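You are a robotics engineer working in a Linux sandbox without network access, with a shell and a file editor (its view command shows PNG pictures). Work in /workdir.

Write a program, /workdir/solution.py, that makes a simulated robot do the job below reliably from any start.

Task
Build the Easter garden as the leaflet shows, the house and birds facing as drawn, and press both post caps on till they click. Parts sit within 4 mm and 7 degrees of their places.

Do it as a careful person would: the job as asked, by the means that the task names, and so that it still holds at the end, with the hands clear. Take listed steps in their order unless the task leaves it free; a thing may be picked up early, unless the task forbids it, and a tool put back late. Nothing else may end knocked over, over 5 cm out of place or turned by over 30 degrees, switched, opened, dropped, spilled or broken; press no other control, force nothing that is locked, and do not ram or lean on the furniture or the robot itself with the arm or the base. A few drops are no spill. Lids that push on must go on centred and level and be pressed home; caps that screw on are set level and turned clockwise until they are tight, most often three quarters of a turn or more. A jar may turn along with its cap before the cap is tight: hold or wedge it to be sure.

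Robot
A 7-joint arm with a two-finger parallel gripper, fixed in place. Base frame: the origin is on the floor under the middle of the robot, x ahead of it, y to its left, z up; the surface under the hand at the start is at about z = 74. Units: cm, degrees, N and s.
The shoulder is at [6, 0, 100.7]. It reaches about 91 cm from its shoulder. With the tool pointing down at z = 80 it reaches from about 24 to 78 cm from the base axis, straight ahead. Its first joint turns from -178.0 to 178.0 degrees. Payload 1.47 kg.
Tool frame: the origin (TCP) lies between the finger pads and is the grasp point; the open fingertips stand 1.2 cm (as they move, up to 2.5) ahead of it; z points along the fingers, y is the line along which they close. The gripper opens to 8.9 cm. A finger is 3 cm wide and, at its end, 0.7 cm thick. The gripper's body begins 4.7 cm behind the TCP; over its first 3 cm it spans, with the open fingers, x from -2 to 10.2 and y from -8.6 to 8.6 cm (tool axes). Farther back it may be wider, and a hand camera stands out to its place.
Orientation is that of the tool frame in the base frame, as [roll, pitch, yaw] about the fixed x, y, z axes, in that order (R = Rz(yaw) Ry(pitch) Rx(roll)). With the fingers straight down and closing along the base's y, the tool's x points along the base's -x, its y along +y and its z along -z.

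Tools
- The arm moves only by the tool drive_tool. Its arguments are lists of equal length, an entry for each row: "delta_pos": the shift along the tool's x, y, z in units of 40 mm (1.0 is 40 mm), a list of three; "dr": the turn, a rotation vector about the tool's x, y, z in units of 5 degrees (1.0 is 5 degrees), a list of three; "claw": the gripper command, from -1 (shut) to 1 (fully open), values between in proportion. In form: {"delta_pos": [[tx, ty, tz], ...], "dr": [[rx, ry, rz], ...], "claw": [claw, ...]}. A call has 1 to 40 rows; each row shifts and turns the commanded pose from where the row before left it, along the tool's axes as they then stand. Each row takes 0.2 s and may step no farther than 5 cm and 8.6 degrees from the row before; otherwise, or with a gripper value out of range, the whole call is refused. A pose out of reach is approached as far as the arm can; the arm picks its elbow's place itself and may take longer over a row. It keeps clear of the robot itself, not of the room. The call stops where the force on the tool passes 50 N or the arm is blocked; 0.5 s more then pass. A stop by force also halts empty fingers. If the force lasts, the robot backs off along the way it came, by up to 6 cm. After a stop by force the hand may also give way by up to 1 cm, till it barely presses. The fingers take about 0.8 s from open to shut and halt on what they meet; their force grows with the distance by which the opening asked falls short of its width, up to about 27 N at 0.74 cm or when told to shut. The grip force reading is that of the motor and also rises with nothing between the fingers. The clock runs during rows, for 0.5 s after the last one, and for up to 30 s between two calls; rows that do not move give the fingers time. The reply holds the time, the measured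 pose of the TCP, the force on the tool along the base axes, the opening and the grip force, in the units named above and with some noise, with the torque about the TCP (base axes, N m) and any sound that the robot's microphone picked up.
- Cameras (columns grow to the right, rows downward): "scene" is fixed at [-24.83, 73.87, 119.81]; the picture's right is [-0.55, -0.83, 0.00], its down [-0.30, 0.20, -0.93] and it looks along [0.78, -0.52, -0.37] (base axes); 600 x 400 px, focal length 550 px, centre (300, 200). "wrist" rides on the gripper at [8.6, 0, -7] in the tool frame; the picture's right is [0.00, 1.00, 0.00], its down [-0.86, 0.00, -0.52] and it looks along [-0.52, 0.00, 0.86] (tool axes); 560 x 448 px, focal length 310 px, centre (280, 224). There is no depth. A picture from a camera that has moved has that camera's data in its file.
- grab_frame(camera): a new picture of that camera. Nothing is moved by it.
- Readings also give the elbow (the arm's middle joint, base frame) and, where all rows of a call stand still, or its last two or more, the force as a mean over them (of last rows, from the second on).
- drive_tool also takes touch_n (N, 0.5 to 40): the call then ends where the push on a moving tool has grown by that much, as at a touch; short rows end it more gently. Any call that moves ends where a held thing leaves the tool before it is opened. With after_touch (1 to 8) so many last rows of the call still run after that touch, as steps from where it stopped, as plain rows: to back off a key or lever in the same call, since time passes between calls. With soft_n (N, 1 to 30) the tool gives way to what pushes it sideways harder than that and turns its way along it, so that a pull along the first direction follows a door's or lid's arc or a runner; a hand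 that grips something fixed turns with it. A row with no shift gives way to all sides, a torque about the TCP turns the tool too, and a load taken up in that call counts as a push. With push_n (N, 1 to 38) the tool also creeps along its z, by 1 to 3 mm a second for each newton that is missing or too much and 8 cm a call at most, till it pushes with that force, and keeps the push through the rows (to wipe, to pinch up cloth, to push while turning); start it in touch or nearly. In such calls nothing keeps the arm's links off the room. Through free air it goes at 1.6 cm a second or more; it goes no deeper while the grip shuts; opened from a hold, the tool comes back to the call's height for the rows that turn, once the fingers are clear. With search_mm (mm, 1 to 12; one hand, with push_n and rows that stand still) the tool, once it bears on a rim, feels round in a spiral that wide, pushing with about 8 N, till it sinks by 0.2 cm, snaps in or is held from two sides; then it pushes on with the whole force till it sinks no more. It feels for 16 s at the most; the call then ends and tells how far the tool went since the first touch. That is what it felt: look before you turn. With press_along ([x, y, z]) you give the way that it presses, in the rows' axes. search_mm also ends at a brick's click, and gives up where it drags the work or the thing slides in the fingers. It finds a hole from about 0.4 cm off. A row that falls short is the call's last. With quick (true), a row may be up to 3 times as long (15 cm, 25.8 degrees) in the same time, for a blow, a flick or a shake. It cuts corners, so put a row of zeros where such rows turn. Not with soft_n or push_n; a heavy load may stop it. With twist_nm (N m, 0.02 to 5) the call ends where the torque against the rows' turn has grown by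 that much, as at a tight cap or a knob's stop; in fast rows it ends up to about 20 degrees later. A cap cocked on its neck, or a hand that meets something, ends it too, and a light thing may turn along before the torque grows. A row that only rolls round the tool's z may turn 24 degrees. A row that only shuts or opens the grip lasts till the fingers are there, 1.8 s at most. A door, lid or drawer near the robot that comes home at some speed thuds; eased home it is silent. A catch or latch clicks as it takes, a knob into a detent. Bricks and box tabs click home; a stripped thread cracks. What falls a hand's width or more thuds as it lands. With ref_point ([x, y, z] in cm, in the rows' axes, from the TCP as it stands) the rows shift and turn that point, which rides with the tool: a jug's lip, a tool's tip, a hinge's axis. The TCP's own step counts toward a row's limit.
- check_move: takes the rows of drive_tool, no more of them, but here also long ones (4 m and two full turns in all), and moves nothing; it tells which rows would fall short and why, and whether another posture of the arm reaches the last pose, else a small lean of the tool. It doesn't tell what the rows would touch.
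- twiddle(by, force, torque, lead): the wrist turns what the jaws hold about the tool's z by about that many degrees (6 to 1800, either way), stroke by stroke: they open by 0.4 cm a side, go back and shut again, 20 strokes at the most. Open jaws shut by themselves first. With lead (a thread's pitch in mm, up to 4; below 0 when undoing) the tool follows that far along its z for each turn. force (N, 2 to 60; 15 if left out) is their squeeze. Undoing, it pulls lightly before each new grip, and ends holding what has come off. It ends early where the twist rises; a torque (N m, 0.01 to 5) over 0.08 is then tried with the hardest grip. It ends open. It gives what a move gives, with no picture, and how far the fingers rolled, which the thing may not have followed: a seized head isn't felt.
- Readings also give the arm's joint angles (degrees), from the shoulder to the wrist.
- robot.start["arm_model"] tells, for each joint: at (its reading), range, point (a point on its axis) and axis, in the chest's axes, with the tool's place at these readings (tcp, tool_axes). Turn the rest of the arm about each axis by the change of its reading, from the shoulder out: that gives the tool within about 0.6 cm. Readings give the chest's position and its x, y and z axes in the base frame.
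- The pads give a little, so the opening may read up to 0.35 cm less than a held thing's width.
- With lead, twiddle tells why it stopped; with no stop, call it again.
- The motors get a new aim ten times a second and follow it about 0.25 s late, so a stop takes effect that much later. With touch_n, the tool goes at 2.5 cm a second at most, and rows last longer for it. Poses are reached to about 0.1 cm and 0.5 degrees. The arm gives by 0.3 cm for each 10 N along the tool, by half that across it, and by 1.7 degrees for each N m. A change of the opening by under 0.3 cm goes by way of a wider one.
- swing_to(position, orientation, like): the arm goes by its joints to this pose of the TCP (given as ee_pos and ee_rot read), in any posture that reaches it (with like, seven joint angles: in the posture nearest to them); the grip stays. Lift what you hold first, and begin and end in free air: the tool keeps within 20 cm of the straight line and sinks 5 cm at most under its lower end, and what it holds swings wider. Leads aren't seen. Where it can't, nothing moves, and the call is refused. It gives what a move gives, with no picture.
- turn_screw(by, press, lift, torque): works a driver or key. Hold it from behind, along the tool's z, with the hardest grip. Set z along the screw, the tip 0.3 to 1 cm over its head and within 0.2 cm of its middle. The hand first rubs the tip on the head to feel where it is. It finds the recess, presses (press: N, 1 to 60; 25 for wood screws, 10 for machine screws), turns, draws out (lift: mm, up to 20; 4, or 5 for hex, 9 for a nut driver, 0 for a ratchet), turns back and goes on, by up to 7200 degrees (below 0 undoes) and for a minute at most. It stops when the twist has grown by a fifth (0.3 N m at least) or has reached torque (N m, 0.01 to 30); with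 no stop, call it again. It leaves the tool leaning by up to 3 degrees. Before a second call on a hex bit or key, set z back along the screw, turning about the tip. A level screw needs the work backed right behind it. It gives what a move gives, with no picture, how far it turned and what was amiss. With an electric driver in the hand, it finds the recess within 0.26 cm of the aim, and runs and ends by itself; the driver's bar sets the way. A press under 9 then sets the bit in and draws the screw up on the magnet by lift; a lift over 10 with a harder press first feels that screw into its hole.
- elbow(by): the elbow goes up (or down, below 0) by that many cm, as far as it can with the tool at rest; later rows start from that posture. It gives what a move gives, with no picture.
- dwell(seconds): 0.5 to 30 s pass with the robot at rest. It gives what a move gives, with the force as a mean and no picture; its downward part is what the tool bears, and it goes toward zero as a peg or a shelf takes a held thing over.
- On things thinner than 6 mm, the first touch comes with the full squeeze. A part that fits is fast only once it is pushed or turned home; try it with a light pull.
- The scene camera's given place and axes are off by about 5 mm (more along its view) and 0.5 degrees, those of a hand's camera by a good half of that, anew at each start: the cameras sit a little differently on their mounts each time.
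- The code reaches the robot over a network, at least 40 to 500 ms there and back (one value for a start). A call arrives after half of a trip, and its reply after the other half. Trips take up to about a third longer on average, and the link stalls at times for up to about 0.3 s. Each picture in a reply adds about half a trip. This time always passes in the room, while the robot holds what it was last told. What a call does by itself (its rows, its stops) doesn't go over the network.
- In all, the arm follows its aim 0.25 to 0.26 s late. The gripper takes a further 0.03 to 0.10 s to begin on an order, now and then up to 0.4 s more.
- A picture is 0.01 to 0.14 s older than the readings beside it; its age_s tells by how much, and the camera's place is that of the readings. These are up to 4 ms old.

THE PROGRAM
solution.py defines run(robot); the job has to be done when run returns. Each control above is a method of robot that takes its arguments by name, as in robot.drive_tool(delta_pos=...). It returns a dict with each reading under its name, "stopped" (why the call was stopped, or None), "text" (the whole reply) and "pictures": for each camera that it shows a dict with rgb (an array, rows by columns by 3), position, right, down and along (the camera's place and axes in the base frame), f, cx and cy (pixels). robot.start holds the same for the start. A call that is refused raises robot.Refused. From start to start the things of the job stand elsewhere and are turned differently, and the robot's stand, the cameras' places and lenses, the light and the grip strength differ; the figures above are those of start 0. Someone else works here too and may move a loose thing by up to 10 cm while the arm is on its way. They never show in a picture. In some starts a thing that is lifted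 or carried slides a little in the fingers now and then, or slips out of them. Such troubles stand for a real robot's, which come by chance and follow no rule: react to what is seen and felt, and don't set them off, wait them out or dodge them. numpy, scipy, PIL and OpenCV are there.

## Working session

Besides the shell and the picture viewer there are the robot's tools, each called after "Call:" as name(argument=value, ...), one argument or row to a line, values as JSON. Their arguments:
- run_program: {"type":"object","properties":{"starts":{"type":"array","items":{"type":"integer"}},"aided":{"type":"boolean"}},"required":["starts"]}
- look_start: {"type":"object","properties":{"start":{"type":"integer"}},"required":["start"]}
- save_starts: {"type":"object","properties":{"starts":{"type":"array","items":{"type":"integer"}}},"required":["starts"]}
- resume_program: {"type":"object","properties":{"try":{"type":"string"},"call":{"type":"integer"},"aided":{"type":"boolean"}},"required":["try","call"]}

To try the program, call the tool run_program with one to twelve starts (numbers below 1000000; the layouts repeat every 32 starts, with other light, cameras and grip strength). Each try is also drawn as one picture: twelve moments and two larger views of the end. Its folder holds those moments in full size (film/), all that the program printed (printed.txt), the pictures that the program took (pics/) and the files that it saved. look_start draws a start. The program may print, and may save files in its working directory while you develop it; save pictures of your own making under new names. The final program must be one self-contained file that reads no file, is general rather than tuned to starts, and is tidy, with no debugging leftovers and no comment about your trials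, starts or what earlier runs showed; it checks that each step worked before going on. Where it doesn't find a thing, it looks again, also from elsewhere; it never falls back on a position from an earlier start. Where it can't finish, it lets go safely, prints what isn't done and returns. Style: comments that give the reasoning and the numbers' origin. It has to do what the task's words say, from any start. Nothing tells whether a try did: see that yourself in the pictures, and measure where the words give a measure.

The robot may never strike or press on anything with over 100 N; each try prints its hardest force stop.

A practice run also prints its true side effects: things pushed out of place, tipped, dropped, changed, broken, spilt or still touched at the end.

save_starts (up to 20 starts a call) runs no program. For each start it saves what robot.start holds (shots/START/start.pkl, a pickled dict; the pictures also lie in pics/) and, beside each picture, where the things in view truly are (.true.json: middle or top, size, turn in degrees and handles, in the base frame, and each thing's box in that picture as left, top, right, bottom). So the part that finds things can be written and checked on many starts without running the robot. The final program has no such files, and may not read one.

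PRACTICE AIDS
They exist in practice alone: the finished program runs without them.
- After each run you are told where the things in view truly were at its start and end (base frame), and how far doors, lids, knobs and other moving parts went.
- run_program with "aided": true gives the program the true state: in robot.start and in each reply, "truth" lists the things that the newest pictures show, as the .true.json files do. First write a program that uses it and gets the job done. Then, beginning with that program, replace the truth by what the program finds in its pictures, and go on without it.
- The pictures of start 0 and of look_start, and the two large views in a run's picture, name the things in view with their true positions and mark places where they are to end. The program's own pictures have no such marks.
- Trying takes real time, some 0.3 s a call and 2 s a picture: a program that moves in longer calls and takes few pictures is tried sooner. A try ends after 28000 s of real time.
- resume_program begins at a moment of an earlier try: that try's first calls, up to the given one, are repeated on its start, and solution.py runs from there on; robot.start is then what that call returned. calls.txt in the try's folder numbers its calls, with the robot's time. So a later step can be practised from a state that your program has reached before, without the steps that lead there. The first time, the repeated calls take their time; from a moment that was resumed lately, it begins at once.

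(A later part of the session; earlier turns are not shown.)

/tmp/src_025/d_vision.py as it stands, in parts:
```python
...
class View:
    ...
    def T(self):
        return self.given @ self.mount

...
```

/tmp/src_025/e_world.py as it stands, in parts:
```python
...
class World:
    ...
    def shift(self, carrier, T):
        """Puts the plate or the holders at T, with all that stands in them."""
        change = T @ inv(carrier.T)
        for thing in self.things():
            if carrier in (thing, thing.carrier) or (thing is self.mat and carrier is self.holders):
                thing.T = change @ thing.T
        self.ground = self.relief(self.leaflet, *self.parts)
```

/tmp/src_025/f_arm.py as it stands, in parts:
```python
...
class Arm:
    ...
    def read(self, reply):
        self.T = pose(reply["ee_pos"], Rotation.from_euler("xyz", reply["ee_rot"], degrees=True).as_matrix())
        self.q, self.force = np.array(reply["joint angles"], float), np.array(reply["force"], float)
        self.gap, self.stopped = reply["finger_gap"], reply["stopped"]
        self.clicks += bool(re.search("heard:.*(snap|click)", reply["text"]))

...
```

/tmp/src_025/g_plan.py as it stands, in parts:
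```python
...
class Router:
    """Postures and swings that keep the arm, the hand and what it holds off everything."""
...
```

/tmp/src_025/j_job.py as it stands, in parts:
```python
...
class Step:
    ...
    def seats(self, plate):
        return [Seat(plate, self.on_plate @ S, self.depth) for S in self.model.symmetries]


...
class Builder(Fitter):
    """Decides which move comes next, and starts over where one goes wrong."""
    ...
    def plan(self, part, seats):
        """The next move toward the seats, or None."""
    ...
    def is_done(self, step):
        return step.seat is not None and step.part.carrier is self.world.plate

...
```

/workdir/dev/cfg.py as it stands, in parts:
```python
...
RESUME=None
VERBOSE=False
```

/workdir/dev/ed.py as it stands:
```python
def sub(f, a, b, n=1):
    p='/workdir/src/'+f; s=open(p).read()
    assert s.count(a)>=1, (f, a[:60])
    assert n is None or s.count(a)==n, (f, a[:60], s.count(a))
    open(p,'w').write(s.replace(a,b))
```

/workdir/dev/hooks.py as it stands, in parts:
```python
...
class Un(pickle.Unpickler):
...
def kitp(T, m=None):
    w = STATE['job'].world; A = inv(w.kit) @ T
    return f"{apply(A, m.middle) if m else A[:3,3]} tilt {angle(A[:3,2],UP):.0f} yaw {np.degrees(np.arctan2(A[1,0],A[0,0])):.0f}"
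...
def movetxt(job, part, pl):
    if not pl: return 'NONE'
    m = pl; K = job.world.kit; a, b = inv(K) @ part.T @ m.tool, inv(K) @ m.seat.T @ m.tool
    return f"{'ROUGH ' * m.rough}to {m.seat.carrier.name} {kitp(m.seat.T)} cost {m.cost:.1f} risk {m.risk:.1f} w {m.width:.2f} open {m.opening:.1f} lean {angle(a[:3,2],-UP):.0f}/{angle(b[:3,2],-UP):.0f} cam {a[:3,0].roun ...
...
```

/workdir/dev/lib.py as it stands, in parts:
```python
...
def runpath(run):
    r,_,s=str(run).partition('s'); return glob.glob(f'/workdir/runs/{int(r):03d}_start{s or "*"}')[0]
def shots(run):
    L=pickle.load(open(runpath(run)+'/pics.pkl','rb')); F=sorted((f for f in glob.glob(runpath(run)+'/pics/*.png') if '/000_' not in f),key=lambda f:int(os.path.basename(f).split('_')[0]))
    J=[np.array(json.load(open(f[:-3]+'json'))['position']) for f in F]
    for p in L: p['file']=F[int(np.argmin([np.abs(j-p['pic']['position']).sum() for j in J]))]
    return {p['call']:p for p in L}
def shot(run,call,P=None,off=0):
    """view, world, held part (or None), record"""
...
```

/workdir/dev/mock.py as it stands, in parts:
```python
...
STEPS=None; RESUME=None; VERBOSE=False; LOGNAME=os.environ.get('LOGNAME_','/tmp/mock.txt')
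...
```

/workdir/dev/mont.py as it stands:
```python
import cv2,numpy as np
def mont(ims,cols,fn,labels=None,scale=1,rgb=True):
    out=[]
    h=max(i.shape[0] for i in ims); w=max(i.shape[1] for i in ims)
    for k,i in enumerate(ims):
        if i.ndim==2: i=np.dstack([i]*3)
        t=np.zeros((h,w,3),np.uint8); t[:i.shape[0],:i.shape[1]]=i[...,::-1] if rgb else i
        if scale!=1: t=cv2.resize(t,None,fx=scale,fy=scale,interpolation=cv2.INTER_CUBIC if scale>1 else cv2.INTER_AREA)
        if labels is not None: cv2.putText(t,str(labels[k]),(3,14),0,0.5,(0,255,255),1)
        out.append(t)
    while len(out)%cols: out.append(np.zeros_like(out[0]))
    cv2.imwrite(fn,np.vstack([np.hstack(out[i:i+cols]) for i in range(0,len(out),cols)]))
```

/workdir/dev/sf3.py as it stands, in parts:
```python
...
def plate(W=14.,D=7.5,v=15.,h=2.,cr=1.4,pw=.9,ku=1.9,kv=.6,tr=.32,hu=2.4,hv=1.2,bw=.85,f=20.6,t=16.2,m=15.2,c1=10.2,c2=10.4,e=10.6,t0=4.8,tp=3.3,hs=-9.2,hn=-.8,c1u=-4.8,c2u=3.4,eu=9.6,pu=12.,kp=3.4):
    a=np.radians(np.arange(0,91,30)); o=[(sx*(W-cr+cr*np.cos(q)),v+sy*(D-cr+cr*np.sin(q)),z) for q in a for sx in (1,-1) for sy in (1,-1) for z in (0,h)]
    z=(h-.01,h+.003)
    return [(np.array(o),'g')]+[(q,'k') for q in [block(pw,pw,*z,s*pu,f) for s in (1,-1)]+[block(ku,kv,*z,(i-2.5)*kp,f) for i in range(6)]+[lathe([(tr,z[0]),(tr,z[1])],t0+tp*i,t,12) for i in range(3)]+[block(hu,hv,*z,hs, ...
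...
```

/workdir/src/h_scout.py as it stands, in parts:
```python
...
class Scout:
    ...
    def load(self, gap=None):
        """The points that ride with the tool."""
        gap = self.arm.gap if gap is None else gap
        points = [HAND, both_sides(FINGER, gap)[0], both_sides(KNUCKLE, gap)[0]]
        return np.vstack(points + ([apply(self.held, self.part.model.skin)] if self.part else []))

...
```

```bash
cd /workdir && cat src/g_plan.py
```

```text
# ---------------------------------------------------------------------------------------------
# Planning: room for the hand, routes, viewpoints and grasps
# ---------------------------------------------------------------------------------------------

# Points on a finger and on its knuckle: along the tool's x, outward from the pad, back from the tip.
FINGER = np.array([(x, out, back) for x in np.linspace(-1.5, 1.5, 5)
                   for back, thick in ((0, 0.72), (0.6, 0.9), (1.2, 1.1), (1.9, 1.3), (2.7, 1.4), (3.5, 1.45), (4.3, 1.5))
                   for out in (0, thick)])
KNUCKLE = np.array([(x, out, back) for x in (-1.8, -0.6, 0.6, 1.8)
                    for out, back in ((1, 4.4), (2, 4.4), (2.8, 5.2), (3.6, 6.2), (4.2, 7.4), (4.2, 8.6))])
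# Points on the rest of the hand, from the robot's sheet and the scene camera's pictures.
HAND = np.vstack([box((-2.1, 0, 2.1), np.linspace(-5, 5, 7), (-4.7,)),
                  *[box((-half, half), np.linspace(-5, 5, 6), (z,)) for half, z in ((2.6, -7), (3.4, -9.5), (3.9, -12), (3.9, -15))],
                  lathe([(4.5, -18), (4.8, -21), (5, -24), (5, -28)], sides=10),
                  box((-6, -4), (-1.8, 0, 1.8), (-8, -10.3, -12.5)),  # the block on the back of the hand
                  box((7, 9, 11), (-1.6, 0, 1.6), (-6.2, -10)), box((5.5,), (0,), (-10.5,))])  # the camera
CAMERA_PLACE = np.array([8.6, 0, -7])


def both_sides(points, gaps):
    """Finger points in the tool's frame for each of the gaps."""
    gaps = np.reshape(gaps, (-1, 1))
    x, y, z = np.broadcast_arrays(points[:, 0], gaps / 2 + points[:, 1], fingertip(gaps) - points[:, 2])
    return np.concatenate([np.stack([x, y, z], -1), np.stack([x, -y, z], -1)], 1)


def carried(tools, points):
    return np.float32(points) @ np.float32(tools[:, :3, :3].transpose(0, 2, 1)) + np.float32(tools[:, None, :3, 3])


def headroom(relief, tools, points, margin):
    """For each tool pose, how high the lowest of the points stays over all that is within `margin` of it."""
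    placed = carried(tools, points)
    return (placed[..., 2] - relief.at(placed, margin)).min(1)


def raised(relief, tool, load):
    """The tool's pose, lifted until all the points that ride with it are well clear of everything."""
    return shifted(tool, max(0.0, 2.0 - headroom(relief, tool[None], load, 2.0)[0]) * UP)


def room(relief, tools, gaps):
    """The free width (cm, in steps) beside the fingers at each tool pose; below 0 where the hand doesn't fit."""
    free, gaps = np.full(len(tools), -1.0), np.broadcast_to(gaps, len(tools))
    left = np.nonzero(headroom(relief, tools, HAND, 1.2) > 0.6)[0]
    left = left[headroom(relief, tools[left], both_sides(KNUCKLE, gaps[left]), 0.5) > 0.3]
    for margin in (0.0, 0.2, 0.4, 0.7):
        left = left[headroom(relief, tools[left], both_sides(FINGER, gaps[left]), margin) > 0.1]
        free[left] = margin
        if margin == 0.2:  # more counts only where the rest of the hand has room to spare as well
            left = left[headroom(relief, tools[left], HAND, 2.0) > 1.0]
    return free


def cramp(free):
    """The cost of so little room."""
    return np.interp(free, (0, 0.2, 0.4, 0.7), (6, 2.5, 0.8, 0))


def along_tool(tools, distance):
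    moved = np.array(tools)
    moved[..., :3, 3] += np.reshape(distance, np.shape(distance) + (1,)) * moved[..., :3, 2]
    return moved


def approach_to(tools):
    """The hand comes straight down by 3 cm, and goes the last 3 cm along the fingers."""
    above = along_tool(tools, -3.0)
    above[..., 2, 3] += 3
    return above


class Router:
    """Postures and swings that keep the arm, the hand and what it holds off everything."""

    DETOURS = ((0, 0), (4, 0), (8, 0), (4, 8), (12, 5), (8, 15), (20, 10), (14, 24), (6, -8))  # cm up and drawn in

    def __init__(self, kinematics):
        self.kinematics = kinematics

    def arm_clear(self, relief, q):
        """Whether the wrist and forearm stay off the table's things, and the hand off the robot."""
        tools, joints, _ = self.kinematics.forward(q)
        wrist, elbow, shoulder = joints[:, 5], joints[:, 3], self.kinematics.shoulder
        links = np.stack([wrist, 0.7 * wrist + 0.3 * elbow, 0.4 * wrist + 0.6 * elbow], 1)
        clear = (links[..., 2] - relief.at(links, 6.0)).min(1) > 6  # these links are up to 6 cm in radius
        hand = np.concatenate([carried(tools, HAND[::3]), wrist[:, None]], 1)
        for a, b, radius in ((shoulder - 30 * UP, shoulder, 12.0), (shoulder, elbow, 12.0), (elbow, links[:, 1], 7.0)):
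            a, b = (np.broadcast_to(end, wrist.shape)[:, None] for end in (a, b))
            share = np.clip(((hand - a) * (b - a)).sum(-1) / ((b - a) ** 2).sum(-1), 0, 1)
            clear &= np.linalg.norm(hand - a - share[..., None] * (b - a), axis=-1).min(1) > radius
        return clear

    def postures(self, relief, tools, seeds=None):
        q, reached = self.kinematics.inverse(tools, seeds)
        return q, reached & self.arm_clear(relief, q)

    def in_reach(self, tools):
        """A quick first test: the flange's place lies in the shell that the arm can reach."""
        distance = np.linalg.norm(along_tool(tools, -24.7)[..., :3, 3] - self.kinematics.shoulder, axis=-1)
        return (distance > 17) & (distance < 73)

    def route(self, relief, q0, T0, T1, load, refusals=0):
        """The plainest list of swings (a pose and a posture each) from T0 to T1, both in free air; or None.

        A swing goes straight in the joints and may sag, so it is tried higher, in more pieces, and
        drawn in toward the robot, away from the leaflet. `load` holds all points that ride with the tool.
        Each time that the robot has refused a swing, the wider detours come first.
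        """
        (qa,), _ = self.kinematics.inverse(T0, q0)
        (qb,), reached = self.postures(relief, T1)
        least = min(1.2, headroom(relief, T0[None], load, 1.5)[0] - 0.2)
        detours = np.roll(self.DETOURS, -2 * refusals, axis=0) if reached[0] else ()
        for (lift, back), pieces in itertools.product(detours, (2, 4) if refusals else (1, 2, 4)):
            q = np.linspace(qa, qb, pieces + 1)
            tools = self.kinematics.forward(q)[0]
            tools[1:-1, 2, 3] = np.maximum(tools[1:-1, 2, 3], max(T0[2, 3], T1[2, 3]))
            tools[:, :3, 3] += lift * UP + back * unit((self.kinematics.shoulder - tools[:, :3, 3]) * [1, 1, 0])
            q, good = self.kinematics.inverse(tools, q)
            swings = [*zip(tools, q), (T1, qb)] if lift or back else [*zip(tools[1:-1], q[1:-1]), (T1, qb)]
            starts = [qa] + [posture for _, posture in swings]
            if good.all() and all(self.swing_clear(relief, a, b, load, least) for a, b in zip(starts, starts[1:])):
                return swings
        return None

    def swing_clear(self, relief, qa, qb, load, least):
        path = np.linspace(qa, qb, 4 + int(np.abs(qb - qa).max() / 3))
        tools = self.kinematics.forward(path)[0]
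        heights = tools[:, 2, 3]
        return (heights.min() > heights[[0, -1]].min() - 3 and headroom(relief, tools, load, 1.5).min() > least
                and self.arm_clear(relief, path[2:]).all())

    def viewpoints(self, arm, relief, screens, points, load, distances, count, slant):
        """Tool poses from which the camera sees the points well, from sides as far apart as may be."""
        target = points.mean(0)
        outward = unit((target - self.kinematics.shoulder) * [1, 1, 0])
        sights = [-UP] + [turn(UP, a) @ outward * np.sin(s) - UP * np.cos(s) for s in np.radians([20, 35, 50]) for a in range(0, 360, 30)]
        tools, along, cost = [], [], []
        for sight, (rank, distance) in itertools.product(sights, enumerate(distances)):
            covered = hidden(screens, target - distance * sight, points, 0.3).mean()
            for a in range(0, 360, 90):
                tools.append(arm.looking(target, sight, distance, turn(UP, a) @ outward, 10))
                along.append(sight)
                cost.append(8 * covered + 1.5 * rank + ((angle(sight, -UP) - slant) / 25) ** 2)
        tools, along, cost = np.array(tools), np.array(along), np.array(cost)
        keep = self.in_reach(tools) & (headroom(relief, tools, load, 2.0) > 2)
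        if not keep.any():
            return []
        tools, along, cost = tools[keep], along[keep], cost[keep]
        q, good = self.postures(relief, tools)
        cost, chosen, last = np.where(good, cost + strain_of(q), np.inf), [], arm.q
        while len(chosen) < count and np.isfinite(cost.min()):
            best = (cost + np.abs(q - last).max(1) / 90).argmin()
            chosen.append(tools[best])
            apart, last = angle(along, along[best]), q[best]
            cost = np.where(apart < 10, np.inf, cost + 8 * np.maximum(0, 1 - apart / 55))
        return chosen


# Where the fingers may close on each part: the point midway between the pads, the closing
# direction (None: any way across the part's axis), the width there, and a cost for lesser holds.
HOLDS = {
    POST: [((0, 0, z), axis, 1.6, cost) for z, cost in ((3.2, 0), (4.0, 0.3)) for axis in (X_AXIS, Y_AXIS)],
    PICKET: [((0, y, z), axis, width, cost) for z in (4.2, 5.6)
             for y, axis, width, cost in ((0, Y_AXIS, 0.5, 0), (-0.24, X_AXIS, 1.8, 0.5), (0.24, X_AXIS, 1.8, 0.5))],
    RAIL: [((x, 0, z), Y_AXIS, 1.7, abs(x) / 3) for x in (0, -3.4, 3.4) for z in (0.25, 0.55)] + [((0, 0, 0.4), UP, 0.8, 3)],
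    CAP: [((0, 0, 0.95), None, 2.02, 0)],
    HOUSE: [((0, 0, z), axis, width, 0) for z in (3.4, 4.6) for axis, width in ((X_AXIS, 4.8), (Y_AXIS, 4.0))],
    ROOF: [((0, 0, 1.2), Y_AXIS, 4.8, 0), ((0, 0, 0.2), X_AXIS, 6.2, 3)],
    HEN: [((0, 0, 2.75), Y_AXIS, 2.6, 0), ((0.18, 0, 4.6), X_AXIS, 4.88, 3), ((0, 0, 2.75), X_AXIS, 3.98, 3)],
    CHICK: [((0, 0, 2.28), None, 2.9, 0)],
    EGG: [((0, 0, 2.49), None, 2.6, 0)],
    **{tulip: [((0, 0, 6.0), None, 2.15, 0), ((0, 0, 3.2), None, 0.6, 1)] for tulip in TULIPS.values()},
}
# Flat pads don't square a round body, so the camera has to see how its peg or stem stands.
FOOT_IN_SIGHT = {CHICK: 1.0, EGG: 2.0, **{tulip: 0.4 for tulip in TULIPS.values()}}


class Grasps:
    """Ways to hold a part: the tool's poses in its frame, the fingers' gap when shut and open, and costs.

    `blind` is a further cost, for setting the part into a hole when the camera can't see its foot.
    """

    PLAY = 0.4  # cm between each open finger and the part
    # Where the hold lies on the pads: from their middle line and back from the tip. The corners reach flat things.
    ON_PADS = [*itertools.product((-0.9, -0.45, 0, 0.45, 0.9), (0.4, 0.6, 0.9, 1.4, 2.2)), (-1.25, 0.25), (1.25, 0.25)]

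    def __init__(self, tools, width, opening, cost, blind=0.0, rough=False):
        self.tools, self.width, self.opening, self.cost, self.blind = map(np.array, (tools, width, opening, cost, blind))
        self.rough = rough

    @classmethod
    def on(cls, model, T):
        """All that suit a part which lies as it does at T."""
        up = T[2, :3]
        found = []
        for centre, axis, width, cost in HOLDS[model]:
            if axis is not None:
                axes = [axis, -axis]
            else:  # a standing part is taken from any side, a lying one with the fingers about level
                level = unit(np.cross(UP, up) + 1e-6 * X_AXIS)
                axes = [turn(UP, a) @ level for a in (np.arange(0, 360, 15) if abs(up[2]) > 0.8 else (0, 20, -20, 180, 160, 200))]
            for y in (a for a in axes if abs(a @ up) < 0.65):
                down = unit(y * (y @ up) - up)
                found += [(*centre, *y, *down, lean, *on_pads, width, cost) for lean in range(-70, 71, 10) for on_pads in cls.ON_PADS]
        found = np.reshape(found, (-1, 14))
        centre, y, down, (lean, x, depth, width, cost) = found[:, :3], found[:, 3:6], found[:, 6:9], found[:, 9:].T
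        z = down * np.cos(np.radians(lean))[:, None] + np.cross(y, down) * np.sin(np.radians(lean))[:, None]
        tools = np.tile(np.eye(4), (len(found), 1, 1))
        tools[:, :3, :3] = np.stack([np.cross(y, z), y, z], -1)
        tip = fingertip(width)
        tools[:, :3, 3] = centre - x[:, None] * tools[:, :3, 0] - (tip - depth)[:, None] * z
        seen = (np.float32(model.skin) - np.float32(tools[:, None, :3, 3])) @ np.float32(tools[:, :3, :3])
        ahead, aside = seen[..., 2] - np.float32(tip[:, None]), np.abs(seen[..., 0])
        pinched, passed = ((np.abs(seen[..., 1]) * ((aside < 1.5 + slack) & (ahead < slack))).max(1) for slack in (0.15, 0.4))
        # Nothing wider than the hold may come between the pads, and nothing may reach the palm.
        fits = (pinched < width / 2 + 0.09) & (np.where(aside < 12, seen[..., 2], 0).min(1) > -3.9)
        opening = np.minimum(2 * (np.maximum(passed, width / 2) + cls.PLAY), Arm.WIDEST)
        cost = cost + 1.2 * x ** 2 + np.interp(depth, (0.25, 0.4, 0.6, 0.9, 1.4, 2.2), (9, 4, 1.2, 0.3, 0, 0.1))
        sight = angle(tools[:, :3, :3] @ CAMERA_PLACE + tools[:, :3, 3], UP)
        blind = FOOT_IN_SIGHT.get(model, 0) * np.interp(sight, (30, 45, 55), (6, 2, 0))
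        return cls(tools[fits], width[fits], opening[fits], cost[fits], blind[fits])

    @classmethod
    def anyhow(cls, model, T, relief, router, rng):
        """Rough pinches from any side, good enough to fetch a part out of a tight or far spot.

        The part turns to suit the pads as they shut. It stays between them unless it is much wider
        just outside them than inside; their friction holds on a slope of 30 degrees.
        """
        R = Rotation.random(300000, rng).as_matrix()
        R[::2, :, 1] = rng.choice(np.vstack([T[:3, :3].T, -T[:3, :3].T]), len(R) // 2)  # half of them close along its own axes
        R[:, :, 0] = unit(np.cross(R[:, :, 1], R[:, :, 2]))
        R[:, :, 2] = np.cross(R[:, :, 0], R[:, :, 1])
        R = R[(R[:, 2, 2] < -0.3) & (np.abs(R[:, 2, 1]) < 0.5)]
        skin = apply(T, model.skin)
        tips = np.tile(np.eye(4), (len(R), 1, 1))  # frames between the fingertips
        tips[:, :3, :3] = R
        tips[:, :3, 3] = rng.choice(skin, len(R)) + rng.uniform(-1.4, 1.4, (len(R), 1)) * R[:, :, 0] + 1.5 * R[:, :, 2]
        tools = along_tool(tips, -2.5)
        tips = tips[router.in_reach(tools) & (headroom(relief, tools, HAND[::3], 1.2) > -1.5)][:8000]

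        def between(slack):
            """The part's width between pads that are so much larger, and how far off centre it is there."""
            on_pads = (np.abs(seen[..., 0]) < 1.5 + slack) & (seen[..., 2] < slack)
            low, high = np.where(on_pads, seen[..., 1], 9).min(1), np.where(on_pads, seen[..., 1], -9).max(1)
            return np.clip(high - low, 0, Arm.WIDEST), (low + high) / 2

        for last in (False, False, True):  # the fingers are centred on it, and raised until they stand on nothing
            seen = (np.float32(skin) - np.float32(tips[:, None, :3, 3])) @ np.float32(tips[:, :3, :3])
            (width, _), (outer, off) = between(0), between(0.3)
            opening = np.minimum(outer + 2 * (cls.PLAY + last * np.abs(off)), Arm.WIDEST)
            if not last:
                tips[:, :3, 3] += off[:, None] * tips[:, :3, 1]
                tools = along_tool(tips, -fingertip(width))
                tips[:, 2, 3] += np.maximum(0, 0.15 - np.min([headroom(relief, tools, both_sides(FINGER, gaps), 0.2) for gaps in (width, opening)], 0))
        slope = (outer - between(-0.15)[0]) / 0.9
        shallow = sum(1 - between(-inset)[0] / (outer + 0.01) for inset in (0.3, 0.6))  # the share of it that only the pads' rims hold
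        off_palm = seen[..., 2].min(1, where=np.abs(seen[..., 0]) < 12, initial=0) > -5.5
        fits = (slope < 0.6) & (width > 0.45) & (outer < Arm.WIDEST - 0.6) & (np.abs(off) < 0.4) & off_palm
        every = cls(inv(T) @ along_tool(tips, -fingertip(width)), width, opening, 6 * slope + 2.5 * shallow)
        best = np.argsort(every.cost + every.costs_at(relief, router, T, fits, 0.7))[:min(400, fits.sum())]
        best = best[fits[best]]
        return cls(every.tools[best], width[best], opening[best], every.cost[best], rough=True)

    def costs_at(self, relief, router, T, among, lean_weight):
        """What it costs to have the hand at each grasp with the part at T (inf where it can't be)."""
        cost = np.full(len(self.tools), np.inf)
        tools = T @ self.tools
        lean = angle(tools[:, :3, 2], -UP)
        among = np.nonzero(among & (lean < 85) & router.in_reach(tools))[0]
        free = room(relief, tools[among], self.opening[among])
        for back, gaps in ((0, self.width), (1.5, self.opening), (3, self.opening)):
            among, free = among[free >= 0], free[free >= 0]
            free = np.minimum(free, room(relief, along_tool(tools[among], -back), gaps[among]))
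        cost[among[free >= 0]] = (cramp(free) + lean_weight * (lean[among] / 45) ** 2)[free >= 0]
        return cost

    def costs_in(self, seat, relief, router, among):
        """The same for a seat. In the kit's own stands and on the mat the part may drop the last 0.5 cm, should the fingers touch first."""
        cost = self.costs_at(relief, router, seat.T, among, 1.5)
        if seat.carrier.model in (HOLDERS, MAT):
            cost = np.minimum(cost, 2.5 + self.costs_at(relief, router, shifted(seat.T, 0.5 * UP), among & (cost > 2.5), 1.5))
        return cost + seat.cost + self.blind * (seat.depth > 0)


class Move:
    """A grasp and the seat to which it takes the part. `risk` is the share of the cost that lies in picking it up."""

    def __init__(self, grasps, k, seat, seats, cost, risk):
        self.tool, self.width, self.opening, self.rough = grasps.tools[k], grasps.width[k], grasps.opening[k], grasps.rough
        self.seat, self.seats, self.cost, self.risk = seat, seats, cost, risk  # any of the `seats` would do


def plan_move(grasps, T, seats, relief, router):
    """The cheapest move of a part from T (None: it is in the hand) to one of the seats, or None."""
    picking = grasps.cost + (0 if T is None else grasps.costs_at(relief, router, T, np.isfinite(grasps.cost), 0.7))
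    if not seats or not np.isfinite(picking).any():
        return None
    goals = np.array([seat.T for seat in seats])
    costs = np.array([picking + grasps.costs_in(seat, relief, router, np.isfinite(picking)) for seat in seats])
    order = np.argsort(costs, axis=None)[:np.isfinite(costs).sum()]
    which, ks = np.unravel_index(order, costs.shape)
    # Grasps that differ only in where they meet the pads stand or fall together, so keep the best of each.
    _, first = np.unique(np.c_[which, grasps.tools[ks, :3, :3].reshape(-1, 9).round(2)], axis=0, return_index=True)
    first = np.sort(first)[:900]
    for batch in np.array_split(first, len(first) // 100 + 1) if len(first) else ():
        ends = [goals[which[batch]]] if T is None else [T, goals[which[batch]]]
        tools = np.vstack([end @ grasps.tools[ks[batch]] for end in ends])
        q, good = router.postures(relief, approach_to(tools))
        q, reached = router.postures(relief, tools, q)
        strain = np.where(good & reached, strain_of(q), np.inf).reshape(len(ends), -1).sum(0)
        total = costs[which[batch], ks[batch]] + strain
        if np.isfinite(total.min()):
            best = batch[total.argmin()]
            return Move(grasps, ks[best], seats[which[best]], seats, total.min(), picking[ks[best]])
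    return None


def strain_of(q):
    """A cost for postures that are twisted, folded tight or nearly stretched, where small moves go badly."""
    return ((q[:, 2] / 60) ** 2 + 0.3 * (q[:, 4] / 90) ** 2 + 0.3 * (q[:, 6] / 160) ** 4
            + (np.maximum(q[:, 3] - 155, 0) / 10) ** 2 + (np.maximum(45 - q[:, 3], 0) / 15) ** 2)
```

```bash
cd /workdir && awk '/==== 17 chick move 0/,/==== 19/' runs/025_start17/log.txt | grep -E "====|identify|plan|pick|regard" | cut -c1-250; echo; awk '/==== 9 cap move 0/,/==== 9 cap move 1/' runs/025_start17/log.txt | cut -c1-250;  awk '/==== 11 house move 0/,/==== 12/' runs/025_start21/log.txt | cut -c1-250
```

```text
[ 599  1034] work_on ==== 17 chick move 0
[ 608  1046]   identify -> chick [25.78 19.33  1.7 ] tilt 67 yaw -18 sup 0.91 paint 2.7 area 32.3 merit 176.0
[ 608  1060]   plan -> ROUGH to mat [ 2.25 -1.11  1.01] tilt 67 yaw 12 cost 0.2 risk 0.2 w 2.98 open 3.8 lean 9/9 cam [0.1 1.  0.2] [-0.4  0.9  0.2] tcp [ 1.47 -1.67  3.16]
[ 615  1076]   pick -> gap 2.75 of 2.976012706756592 off [ 0.06 -0.    0.01]
[ 625  1091] work_on ==== 17 chick move 1
[ 632  1102]   identify -> chick [0.35 2.22 1.42] tilt 103 yaw 44 sup 0.91 paint 2.4 area 31.7 merit 161.8
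[ 632  1111]   plan -> NONE
[ 632  1113]   plan_aside -> to mat [3.66 1.   2.07] tilt 103 yaw 91 cost 18.0 risk 4.1 w 2.90 open 3.7 lean 19/36 cam [-0.6  0.8 -0. ] [-1.   0.1 -0. ] tcp [ 0.85 -1.84  1.79]
[ 639  1124]   pick -> gap 2.75 of 2.9 off [ 0.05 -0.   -0.07]
[ 645  1130]   regard -> True foot moved [-0.09 -0.06  0.04] turn(tool) [-3.5 -0.4  0.1] spin -3.3
[ 652  1141] work_on ==== 17 chick move 2
[ 661  1151]   identify -> chick [ 1.09 -0.3   1.41] tilt 102 yaw 102 sup 0.95 paint 2.3 area 32.2 merit 166.5
[ 661  1159]   plan -> to holders [32.   5.5  0.2] tilt 0 yaw -0 cost 28.0 risk 14.7 w 2.90 open 3.7 lean 62/43 cam [ 0.5 -0.2  0.8] [ 0.3 -0.7 -0.7] tcp [ 0.95 -2.24  3.06]
[ 671  1173]   pick -> gap 2.78 of 2.9 off [ 0.05  0.   -0.03]
[ 677  1181]   regard -> True foot moved [ 0.01  0.01 -0.08] turn(tool) [-0.   2.3  0.1] spin -0.1
[ 680  1185]     regard -> True foot moved [-0. -0. -0.] turn(tool) [-0.1  0.4 -0.1] spin 0.1
[ 693  1210] work_on ==== 17 chick move 3
[ 693  1211]   plan -> to plate [-4.79 10.25  0.89] tilt 0 yaw -90 cost 1.7 risk 1.3 w 2.90 open 3.8 lean 20/20 cam [ 0.6  0.7 -0.3] [ 0.7 -0.6 -0.3] tcp [0.4  0.51 4.05]
[ 703  1218]   pick -> gap 2.77 of 2.9 off [-0.05 -0.    0.06]
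[ 708  1224]   regard -> True foot moved [-0.06  0.01  0.  ] turn(tool) [-2.3 -1.  -4.7] spin 5.2
[ 711  1228]     regard -> True foot moved [-0.05  0.02  0.02] turn(tool) [-0.1 -0.9  1. ] spin -1.0
[ 728  1252] work_on ==== 18 chick move 0
[ 738  1262]   identify -> chick [26.03 29.    0.78] tilt 104 yaw 129 sup 0.91 paint 2.5 area 31.3 merit 164.0
[ 738  1266]   plan -> NONE
[ 738  1270]   plan_aside -> ROUGH to mat [ 0.64 -2.67  2.47] tilt 104 yaw 129 cost 0.1 risk 0.1 w 3.09 open 3.9 lean 7/7 cam [0.2 1.  0.1] [0.2 1.  0.1] tcp [1.71 0.48 2.11]
[ 748  1281]   pick -> gap 2.73 of 3.0914292335510254 off [ 0.08 -0.    0.05]
[ 758  1294] work_on ==== 18 chick move 1
[ 765  1301]   identify -> chick [1.02 0.01 1.38] tilt 104 yaw 128 sup 0.92 paint 2.3 area 32.2 merit 163.8
[ 765  1307]   plan -> NONE
[ 765  1308]   plan_aside -> to mat [ 2.95 -1.83  2.08] tilt 106 yaw 82 cost 15.0 risk 4.1 w 2.90 open 3.8 lean 19/17 cam [ 0.1  1.  -0. ] [-0.7  0.7 -0. ] tcp [ 2.01 -0.2   1.76]
[ 772  1316]   pick -> gap 2.75 of 2.9 off [-0.05  0.   -0.04]
[ 776  1324]   regard -> True foot moved [ 0.01 -0.03 -0.02] turn(tool) [-2.   0.8 -0.3] spin -2.0
[ 783  1332] work_on ==== 18 chick move 2
[ 790  1339]   identify -> chick [ 0.92 -0.06  1.4 ] tilt 104 yaw 92 sup 0.93 paint 2.3 area 30.6 merit 154.5
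[ 790  1344]   plan -> NONE
[ 790  1345]   plan_aside -> to mat [-0.63 -2.12  2.07] tilt 106 yaw 107 cost 15.0 risk 4.1 w 2.90 open 3.8 lean 19/16 cam [-0.7  0.7 -0. ] [ 0.6  0.8 -0. ] tcp [2.   0.21 1.74]
[ 797  1354]   pick -> gap 2.73 of 2.9 off [ 0.03  0.   -0.04]
[ 801  1360]   regard -> True foot moved [ 0.02 -0.02  0.06] turn(tool) [1.1 2.4 0.2] spin 1.2
[ 808  1371] work_on ==== 18 chick move 3
[ 815  1379]   identify -> chick [ 1.06 -0.18  1.38] tilt 104 yaw 97 sup 0.94 paint 2.3 area 30.9 merit 158.7
[ 815  1384]   plan -> NONE
[ 815  1384]   plan_aside -> to mat [ 2.99 -1.8   2.57] tilt 104 yaw 64 cost 19.9 risk 5.1 w 2.90 open 3.8 lean 19/39 cam [ 0.6  0.8 -0. ] [-0.7  0.7 -0. ] tcp [ 1.78 -0.2   0.89]
[ 822  1395]   pick -> gap 2.75 of 2.9 off [-0.06 -0.   -0.05]
[ 827  1401]   regard -> True foot moved [-0.01 -0.01  0.02] turn(tool) [-2.3  0.6 -0.7] spin -2.4
[ 834  1411] work_on ==== 18 chick move 4
[ 841  1418]   identify -> chick [ 0.12 -1.06  1.43] tilt 104 yaw 179 sup 0.91 paint 2.2 area 33.1 merit 164.3
[ 841  1423]   plan -> NONE
[ 841  1424]   plan_aside -> to mat [3.66 0.41 2.57] tilt 104 yaw 115 cost 20.0 risk 5.1 w 2.90 open 3.8 lean 19/39 cam [-0.7  0.7 -0. ] [-1. -0. -0.] tcp [ 1.78 -0.17  0.88]
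[ 848  1433]   pick -> gap 2.77 of 2.9 off [0.03 0.   0.03]
[ 853  1438]   regard -> True foot moved [0.   0.01 0.05] turn(tool) [-0.8  1.9 -1. ] spin -1.0
[ 860  1445] work_on ==== 18 chick move 5
[ 869  1453]   identify -> chick [ 1.29 -0.86  1.45] tilt 104 yaw 137 sup 0.94 paint 2.2 area 31.9 merit 161.4
[ 869  1460]   plan -> to holders [32.   5.5  0.2] tilt 0 yaw 0 cost 23.0 risk 12.1 w 2.90 open 3.9 lean 60/44 cam [0.5 0.1 0.9] [ 0.7 -0.2 -0.7] tcp [ 2.35 -0.68  3.02]
[ 879  1471]   pick -> gap 2.68 of 2.9 off [0.01 0.   0.02]
[ 885  1477]   regard -> True foot moved [ 0.   -0.    0.02] turn(tool) [0.4 0.1 0.4] spin -0.6
[ 888  1481]     regard -> True foot moved [ 0.01  0.01 -0.  ] turn(tool) [-0.3  0.  -0.1] spin 0.3
[ 896  1495] work_on ==== 18 chick move 6
[ 896  1496]   plan -> to plate [ 3.37 10.39  0.88] tilt 0 yaw -90 cost 1.7 risk 1.3 w 2.90 open 3.9 lean 20/20 cam [ 0.6  0.7 -0.3] [ 0.7 -0.6 -0.3] tcp [0.43 0.49 4.05]
[ 906  1504]   pick -> gap 2.71 of 2.9 off [0.02 0.   0.01]
[ 911  1509]   regard -> True foot moved [-0.14  0.15  0.09] turn(tool) [-5.3 -2.5 -2.1] spin 3.8
[ 914  1513]     regard -> True foot moved [-0.02  0.    0.03] turn(tool) [-0.1  0.4  0.7] spin -0.6
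[ 931  1534] work_on ==== 19 egg move 0

[ 261   453] work_on ==== 9 cap move 0
[ 268   461]   identify -> cap [-17.6   -1.     1.05] tilt 0 yaw -72 sup 0.96 paint 2.6 area 11.8 merit 64.7
[ 268   471]   plan -> to plate [-12.01  20.61   6.42] tilt 0 yaw -45 cost 1.4 risk 1.4 w 2.02 open 2.8 lean 0/0 cam [-0.4  0.9 -0. ] [-0.8  0.6  0. ] tcp [-0.45 -0.05  2.86]
[ 271   476]     last_look -> [-0.  0. -0.]
[ 277   479]     SETBACK in pick the fingers didn't get it
[ 277   479]   SETBACK in work_on the fingers didn't get it
[ 277   479] work_on ==== 9 cap move 1
[ 343   653] work_on ==== 11 house move 0
[ 350   662]   identify -> house [25.58 33.61  2.72] tilt 0 yaw 94 sup 0.93 paint 1.5 area 88.2 merit 381.3
[ 350   663]   plan -> to plate [-9.23 15.18  0.89] tilt 0 yaw 0 cost 2.0 risk 1.4 w 4.00 open 4.8 lean 20/20 cam [-0.1  0.9  0.3] [0.9 0.  0.3] tcp [0.33 0.   6.32]
[ 354   667]     last_look -> [ 0.   -0.01 -0.  ]
[ 358   671]   pick -> gap 3.99 of 4.0 off [-0.02  0.    0.05]
[ 359   672]   . F [-0.2, -0.8, -0.4] gap 3.99  |  | out of reach, approached as far as the arm can: row 7 (row 7: the arm is stretched; short by 1.5 cm and 0.0 degrees)
[ 359   672]   SETBACK in work_on no way there
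[ 359   672] recover holding
[ 360   677]   . 3 F [-0.7, -0.7, 0.8] gap 3.99  | row 25: TOUCH | 
[ 364   679] work_on ==== 11 house move 1
[ 373   687]   identify -> house [25.67 33.22  2.73] tilt 0 yaw 94 sup 0.84 paint 1.5 area 91.2 merit 361.0
[ 373   688]   plan -> to plate [-9.23 15.18  0.89] tilt 0 yaw 0 cost 1.8 risk 1.4 w 4.00 open 4.8 lean 20/20 cam [-0.1  0.9  0.3] [0.9 0.  0.3] tcp [0.33 0.   6.32]
[ 378   693]     last_look -> [-0.   -0.01  0.  ]
[ 382   696]   pick -> gap 3.99 of 4.0 off [-0.    0.    0.01]
[ 387   704]   regard -> True foot moved [-0.19  0.02  0.14] turn(tool) [-0.   0.4  0. ] spin -0.0
[ 390   707]     regard -> True foot moved [ 0.02  0.   -0.04] turn(tool) [-0.1 -0.1  0.1] spin -0.1
[ 392   712]       . 3.5 F [-0.3, 0.2, 0.5] gap 3.99 foot [ 0.05 -0.01  0.95] -0.3 | row 18: TOUCH | 
[ 393   714]       . 3.5 F [1.0, -0.2, -0.2] gap 3.99 foot [ 0.04 -0.    0.95] -0.3 | row 6: TOUCH | 
[ 393   714]     sink -> aim [-0.  0.] 0.0 hover [-0.09 -0.03  1.35] end [ 0.04 -0.    0.95] -0.3 F [ 1.  -0.2 -0.2]
[ 394   718]       . 7.0 F [-0.9, -1.1, 0.6] gap 3.99 foot [ 0.03 -0.04  0.95] 0.1 | row 11: TOUCH | 
[ 394   718]     sink -> HARD aim [ 0.04 -0.  ] -0.3 hover [ 0.04 -0.    0.95] end [ 0.03 -0.04  0.95] 0.1 F [-0.9 -1.1  0.6]
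[ 396   722]       . 3.5 F [0.5, 0.5, 0.9] gap 3.99 foot [0.07 0.07 0.95] -0.3 | row 17: TOUCH | 
[ 397   725]       . 3.5 F [-0.5, 0.8, -0.3] gap 3.99 foot [-0.02  0.01  0.87] -0.3 | row 6: TOUCH | 
[ 398   728]       . 3.5 F [-0.4, -1.1, 0.2] gap 3.99 foot [-0.03  0.09  0.88] -0.3 | row 6: TOUCH | 
[ 398   728]     sink -> aim [-0.04  0.01] 0.0 hover [0.01 0.   1.33] end [-0.03  0.09  0.88] -0.3 F [-0.4 -1.1  0.2]
[ 399   731]       . 7.0 F [-0.1, 0.9, 0.9] gap 3.99 foot [-0.03  0.09  0.87] -0.3 | row 11: TOUCH | 
[ 399   731]     sink -> HARD aim [-0.03  0.09] -0.3 hover [-0.03  0.09  0.88] end [-0.03  0.09  0.87] -0.3 F [-0.1  0.9  0.9]
[ 402   739]       . 3.5 F [-1.3, 2.4, -1.9] gap 3.99 foot [-0.08 -0.03  0.51] 0.2 |  | 
[ 403   743]       . 10.0 F [-4.0, -1.6, 7.3] gap 3.99 foot [-0.08  0.03 -0.18] 0.2 |  | 
[ 403   743]     sink -> aim [-0.07  0.01] 0.0 hover [-0.06 -0.04  1.35] end [-0.08  0.03 -0.18] 0.2 F [-4.  -1.6  7.3]
[ 415   753]   faces_right -> True
[ 416   754]   standing -> house -0.04 n1 [ 0.06  0.01 -0.04] turn 0.4
[ 416   754] work_on ==== 12 roof move 0
```

```bash
cd /workdir/dev && cat mock.py | head -80; cat > t68.py <<'E'
from lib import *
LOGNAME='/tmp/l.txt'; STEPS=None; RESUME=None; VERBOSE=False
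exec(open('hooks.py').read())
class R: 
    Refused=Setback
def job_at(run,call,after):
    P=shots(run); k=min(k for k in P if k>after); v,W,_,p=shot(run,k,P)
    st=Un(open(runpath(run)+f'/state{call:04d}.pkl','rb')).load()
    job=Builder.__new__(Builder); job.world=st['world']; job.router=Router(st['kin']); job.rng=np.random.default_rng(0); job.steps=st['steps']
    for a,b in zip(job.world.parts,W.parts): a.T=b.T
    job.world.shift(job.world.plate,job.world.plate.T); STATE['job']=job
    return job,[s for s in job.steps if not job.is_done(s)][0]
if __name__=='__main__':
  for run,call,after in eval(sys.argv[1]):
    job,step=job_at(run,call,after); part=step.part; t=time.time()
    m=job.plan(part,step.seats(job.world.plate)); print(run,call,kitp(part.T,part.model),'up',part.T[2,:3].round(2),'->',movetxt(job,part,m),f'{time.time()-t:.0f}s',flush=True)
E
L="[('25s17',625,632),('25s17',652,661),('25s17',758,765),('25s17',783,790),('25s17',808,815),('25s17',834,841),('25s17',860,869),('25s20',618,626)]"; OMP_NUM_THREADS=1 python3 -W ignore t68.py "$L"; grep -n "identify -> chick" ../runs/025_start20/log.txt | cut -c1-120
```

```text
"""Kinematic mock with perfect perception."""
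from lib import *
STEPS=None; RESUME=None; VERBOSE=False; LOGNAME=os.environ.get('LOGNAME_','/tmp/mock.txt')
exec(compile(open('/workdir/dev/hooks.py').read(),'hooks','exec'))
class Refused(Exception): pass
class Fake:
    Refused=Refused
        st=Un(open(path,'rb')).load(); s.kin,s.q,s.T,s.gap=st['kin'],st['q'],st['aim'],st['asked']; s.width=0; s.start=s.reply(); s.time=0
    def reply(s,stopped=None):
        return {'ee_pos':s.T[:3,3].tolist(),'ee_rot':Rotation.from_matrix(s.T[:3,:3]).as_euler('xyz',degrees=True).tolist(),'joint angles':s.q.tolist(),'force':[0,0,0],'finger_gap':s.gap,'stopped':stopped,'text':''}
    def swing_to(s,position,orientation,like):
        s.T=pose(position,Rotation.from_euler('xyz',orientation,degrees=True).as_matrix()); s.q=np.array(like); return s.reply()
    def drive_tool(s,delta_pos,dr,claw,**k):
        s.gap=max(s.width,(claw[0]+1)*4.44); Ts=[]; T=s.T
        for d,r in zip(delta_pos,dr): T=T@pose(np.array(d)*4,Rotation.from_rotvec(np.radians(np.array(r)*5)).as_matrix()); Ts.append(T)
        for T in Ts[::-4][::-1]:
            q,ok=s.kin.inverse(T,s.q)
            if not ok[0]: log('!! OUT OF REACH in line', s.q.round()); s.T=s.kin.forward(q)[0][0]; s.q=q[0]; return s.reply()
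            s.q,s.T=q[0],T
        return s.reply()
def mockify():
    Arm.look=lambda s:None
    Scout.track=lambda s,c,v:True
    def locate(s,part):
        if part.T is None: raise Setback('unknown')
        v=s.views_of(apply(part.T, part.model.corners), (20, 25, 31), 3, 35, [part])
        if len(v)<2: raise Setback('too few views')
        return v
    Scout.locate=locate
    def last_look(s,part,views): pass
    Fitter.last_look=last_look; Fitter.regard=lambda s,c,**k:True
    pk=Fitter.pick
    def pick(s,part,move,views):
        r=s.robot.r; r.width=0; sg=s.arm.set_gap
        def set_gap(g):
            r.width=move.width if g==0 else 0; sg(g)
        s.arm.set_gap=set_gap
        try: return pk(s,part,move,views)
        finally: del s.arm.set_gap
    Fitter.pick=pick
    def ins(s,seat): s.arm.line(s.over(seat,seat.depth+1.2)); s.arm.line(s.over(seat,0)); s.arm.clicks+=s.part.model is CAP; return True
    Fitter.insert=ins; Fitter.set_down=ins
    lg=Fitter.let_go
    def let_go(s,o,c):
        s.robot.r.width=0; p=s.part; lg(s,o,c)
        if c is s.world.mat:
            R=p.model.settled(p.T[:3,:3]); m=apply(p.T,p.model.balance)-R@p.model.balance; p.T=pose((*m[:2],s.world.kit[2,3]-(p.model.points@R[2]).min()),R)
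    Fitter.let_go=let_go
    def standing(s,part,seat,views): return 0.0
    Fitter.standing=standing; Fitter.faces_right=lambda s,p,t:True
    def click_on(s,cap,c): s.press(cap,25)
    Builder.click_on=click_on
def start(path,steps=None):
    global STEPS; STEPS=steps; STATE['mock']=True
    return load_job(Spy(Fake(path)),path)
25s17 625 [0.35 2.22 1.42] tilt 103 yaw 44 up [ 0.69 -0.69 -0.22] -> NONE 5s
25s17 652 [ 1.09 -0.3   1.41] tilt 102 yaw 102 up [ 0.67 -0.71 -0.21] -> to holders [32.   5.5  0.2] tilt 0 yaw -0 cost 28.0 risk 14.7 w 2.90 open 3.7 lean 62/43 cam [ 0.5 -0.2  0.8] [ 0.3 -0.7 -0.7] tcp [ 0.95 -2.24  3.06] 5s
25s17 758 [1.02 0.01 1.38] tilt 104 yaw 128 up [ 0.94  0.24 -0.24] -> NONE 6s
25s17 783 [ 0.92 -0.06  1.4 ] tilt 104 yaw 92 up [ 0.94 -0.24 -0.25] -> NONE 7s
25s17 808 [ 1.06 -0.18  1.38] tilt 104 yaw 97 up [ 0.94  0.23 -0.24] -> NONE 6s
25s17 834 [ 0.12 -1.06  1.43] tilt 104 yaw 179 up [ 0.94  0.24 -0.24] -> NONE 7s
25s17 860 [ 1.29 -0.86  1.45] tilt 104 yaw 137 up [ 0.93 -0.27 -0.24] -> to holders [32.   5.5  0.2] tilt 0 yaw 0 cost 23.0 risk 12.1 w 2.90 open 3.9 lean 60/44 cam [0.5 0.1 0.9] [ 0.7 -0.2 -0.7] tcp [ 2.35 -0.68  3.02] 7s
25s20 618 [1.11 1.   1.46] tilt 104 yaw -11 up [ 0.94 -0.24 -0.24] -> NONE 6s
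4:[  23    63]   identify -> chick [23.02 23.97  2.74] tilt 0 yaw 94 sup 0.76 paint 2.6 area 68.8 merit 336.4
5:[  23    68]   identify -> chick [31.57 29.97  2.11] tilt 11 yaw 26 sup 0.71 paint 2.4 area 28.3 merit 128.2
195:[ 467   703]   identify -> chick [31.2  30.07  2.2 ] tilt 0 yaw 146 sup 0.63 paint 2.5 area 32.7 merit 145.3
241:[ 575   864]   identify -> chick [22.88 24.03  2.77] tilt 0 yaw 97 sup 0.81 paint 2.7 area 28.0 merit 143.4
251:[ 594   888]     identify -> chick [24.7  27.57  0.61] tilt 95 yaw 180 sup 0.72 paint 2.3 area 33.5 merit 148.6
252:[ 601   902]   identify -> chick [24.7  27.6   0.84] tilt 103 yaw -9 sup 0.80 paint 2.4 area 31.0 merit 149.9
259:[ 625   964]   identify -> chick [1.11 1.   1.46] tilt 104 yaw -11 sup 0.88 paint 2.6 area 32.2 merit 167.7
269:[ 649  1008]     identify -> chick [ 6.22 -1.88  1.31] tilt 100 yaw 48 sup 0.84 paint 2.7 area 35.2 merit 182.3
270:[ 655  1017]   identify -> chick [ 6.22 -1.82  1.34] tilt 101 yaw 47 sup 0.82 paint 2.6 area 32.4 merit 163.8
276:[ 677  1071]   identify -> chick [0.89 1.04 1.37] tilt 101 yaw 78 sup 0.89 paint 2.6 area 32.0 merit 169.3
289:[ 714  1127]   identify -> chick [15.76  1.16  1.24] tilt 97 yaw -132 sup 0.83 paint 2.7 area 32.5 merit 169.1
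324:[ 786  1236]   identify -> chick [31.17 29.87  2.09] tilt 0 yaw 170 sup 0.83 paint 2.6 area 27.4 merit 139.5
330:[ 799  1247]   identify -> chick [31.22 29.86  2.16] tilt 0 yaw 171 sup 0.78 paint 2.6 area 26.2 merit 130.3
```

```bash
cd /workdir/dev && PYTHONPATH=. python3 - <<'E'
from ed import sub
sub('g_plan.py','''        up = T[2, :3]
        found = []
''','''        up = T[2, :3]
        standing = abs(up[2]) > 0.8
        leans = range(-70, 71, 10 if standing else 4)  # to stand a part up, the hand has few degrees to spare at either end
        found = []
''')
sub('g_plan.py','''(np.arange(0, 360, 15) if abs(up[2]) > 0.8 else (0, 20, -20, 180, 160, 200))]''','''(np.arange(0, 360, 15) if standing else (0, 20, -20, 180, 160, 200))]''')
sub('g_plan.py','''for lean in range(-70, 71, 10) for on_pads''','''for lean in leans for on_pads''')
E
L="[('25s17',625,632),('25s17',652,661),('25s17',758,765),('25s17',783,790),('25s17',808,815),('25s17',834,841),('25s17',860,869),('25s20',618,626),('25s20',640,656)]"; OMP_NUM_THREADS=1 python3 -W ignore t68.py "$L"
```

```text
25s17 625 [0.35 2.22 1.42] tilt 103 yaw 44 up [ 0.69 -0.69 -0.22] -> NONE 7s
25s17 652 [ 1.09 -0.3   1.41] tilt 102 yaw 102 up [ 0.67 -0.71 -0.21] -> to holders [32.   5.5  0.2] tilt 0 yaw -0 cost 25.5 risk 14.8 w 2.90 open 3.7 lean 64/41 cam [ 0.5 -0.3  0.8] [ 0.3 -0.7 -0.7] tcp [ 0.94 -2.22  3.14] 8s
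25s17 758 [1.02 0.01 1.38] tilt 104 yaw 128 up [ 0.94  0.24 -0.24] -> NONE 11s
25s17 783 [ 0.92 -0.06  1.4 ] tilt 104 yaw 92 up [ 0.94 -0.24 -0.25] -> NONE 8s
25s17 808 [ 1.06 -0.18  1.38] tilt 104 yaw 97 up [ 0.94  0.23 -0.24] -> NONE 8s
25s17 834 [ 0.12 -1.06  1.43] tilt 104 yaw 179 up [ 0.94  0.24 -0.24] -> NONE 9s
25s17 860 [ 1.29 -0.86  1.45] tilt 104 yaw 137 up [ 0.93 -0.27 -0.24] -> to holders [32.   5.5  0.2] tilt 0 yaw 0 cost 23.0 risk 12.2 w 2.90 open 3.9 lean 62/42 cam [0.5 0.1 0.9] [ 0.7 -0.2 -0.7] tcp [ 2.33 -0.67  3.11] 8s
25s20 618 [1.11 1.   1.46] tilt 104 yaw -11 up [ 0.94 -0.24 -0.24] -> NONE 7s
25s20 640 [ 6.22 -1.82  1.34] tilt 101 yaw 47 up [ 0.23 -0.96 -0.18] -> ROUGH to mat [ 2.75 -1.05  2.54] tilt 101 yaw 47 cost 0.0 risk 0.0 w 5.38 open 6.2 lean 4/4 cam [0.8 0.6 0.1] [0.8 0.6 0.1] tcp [-0.01 -1.31  2.42] 15s
```

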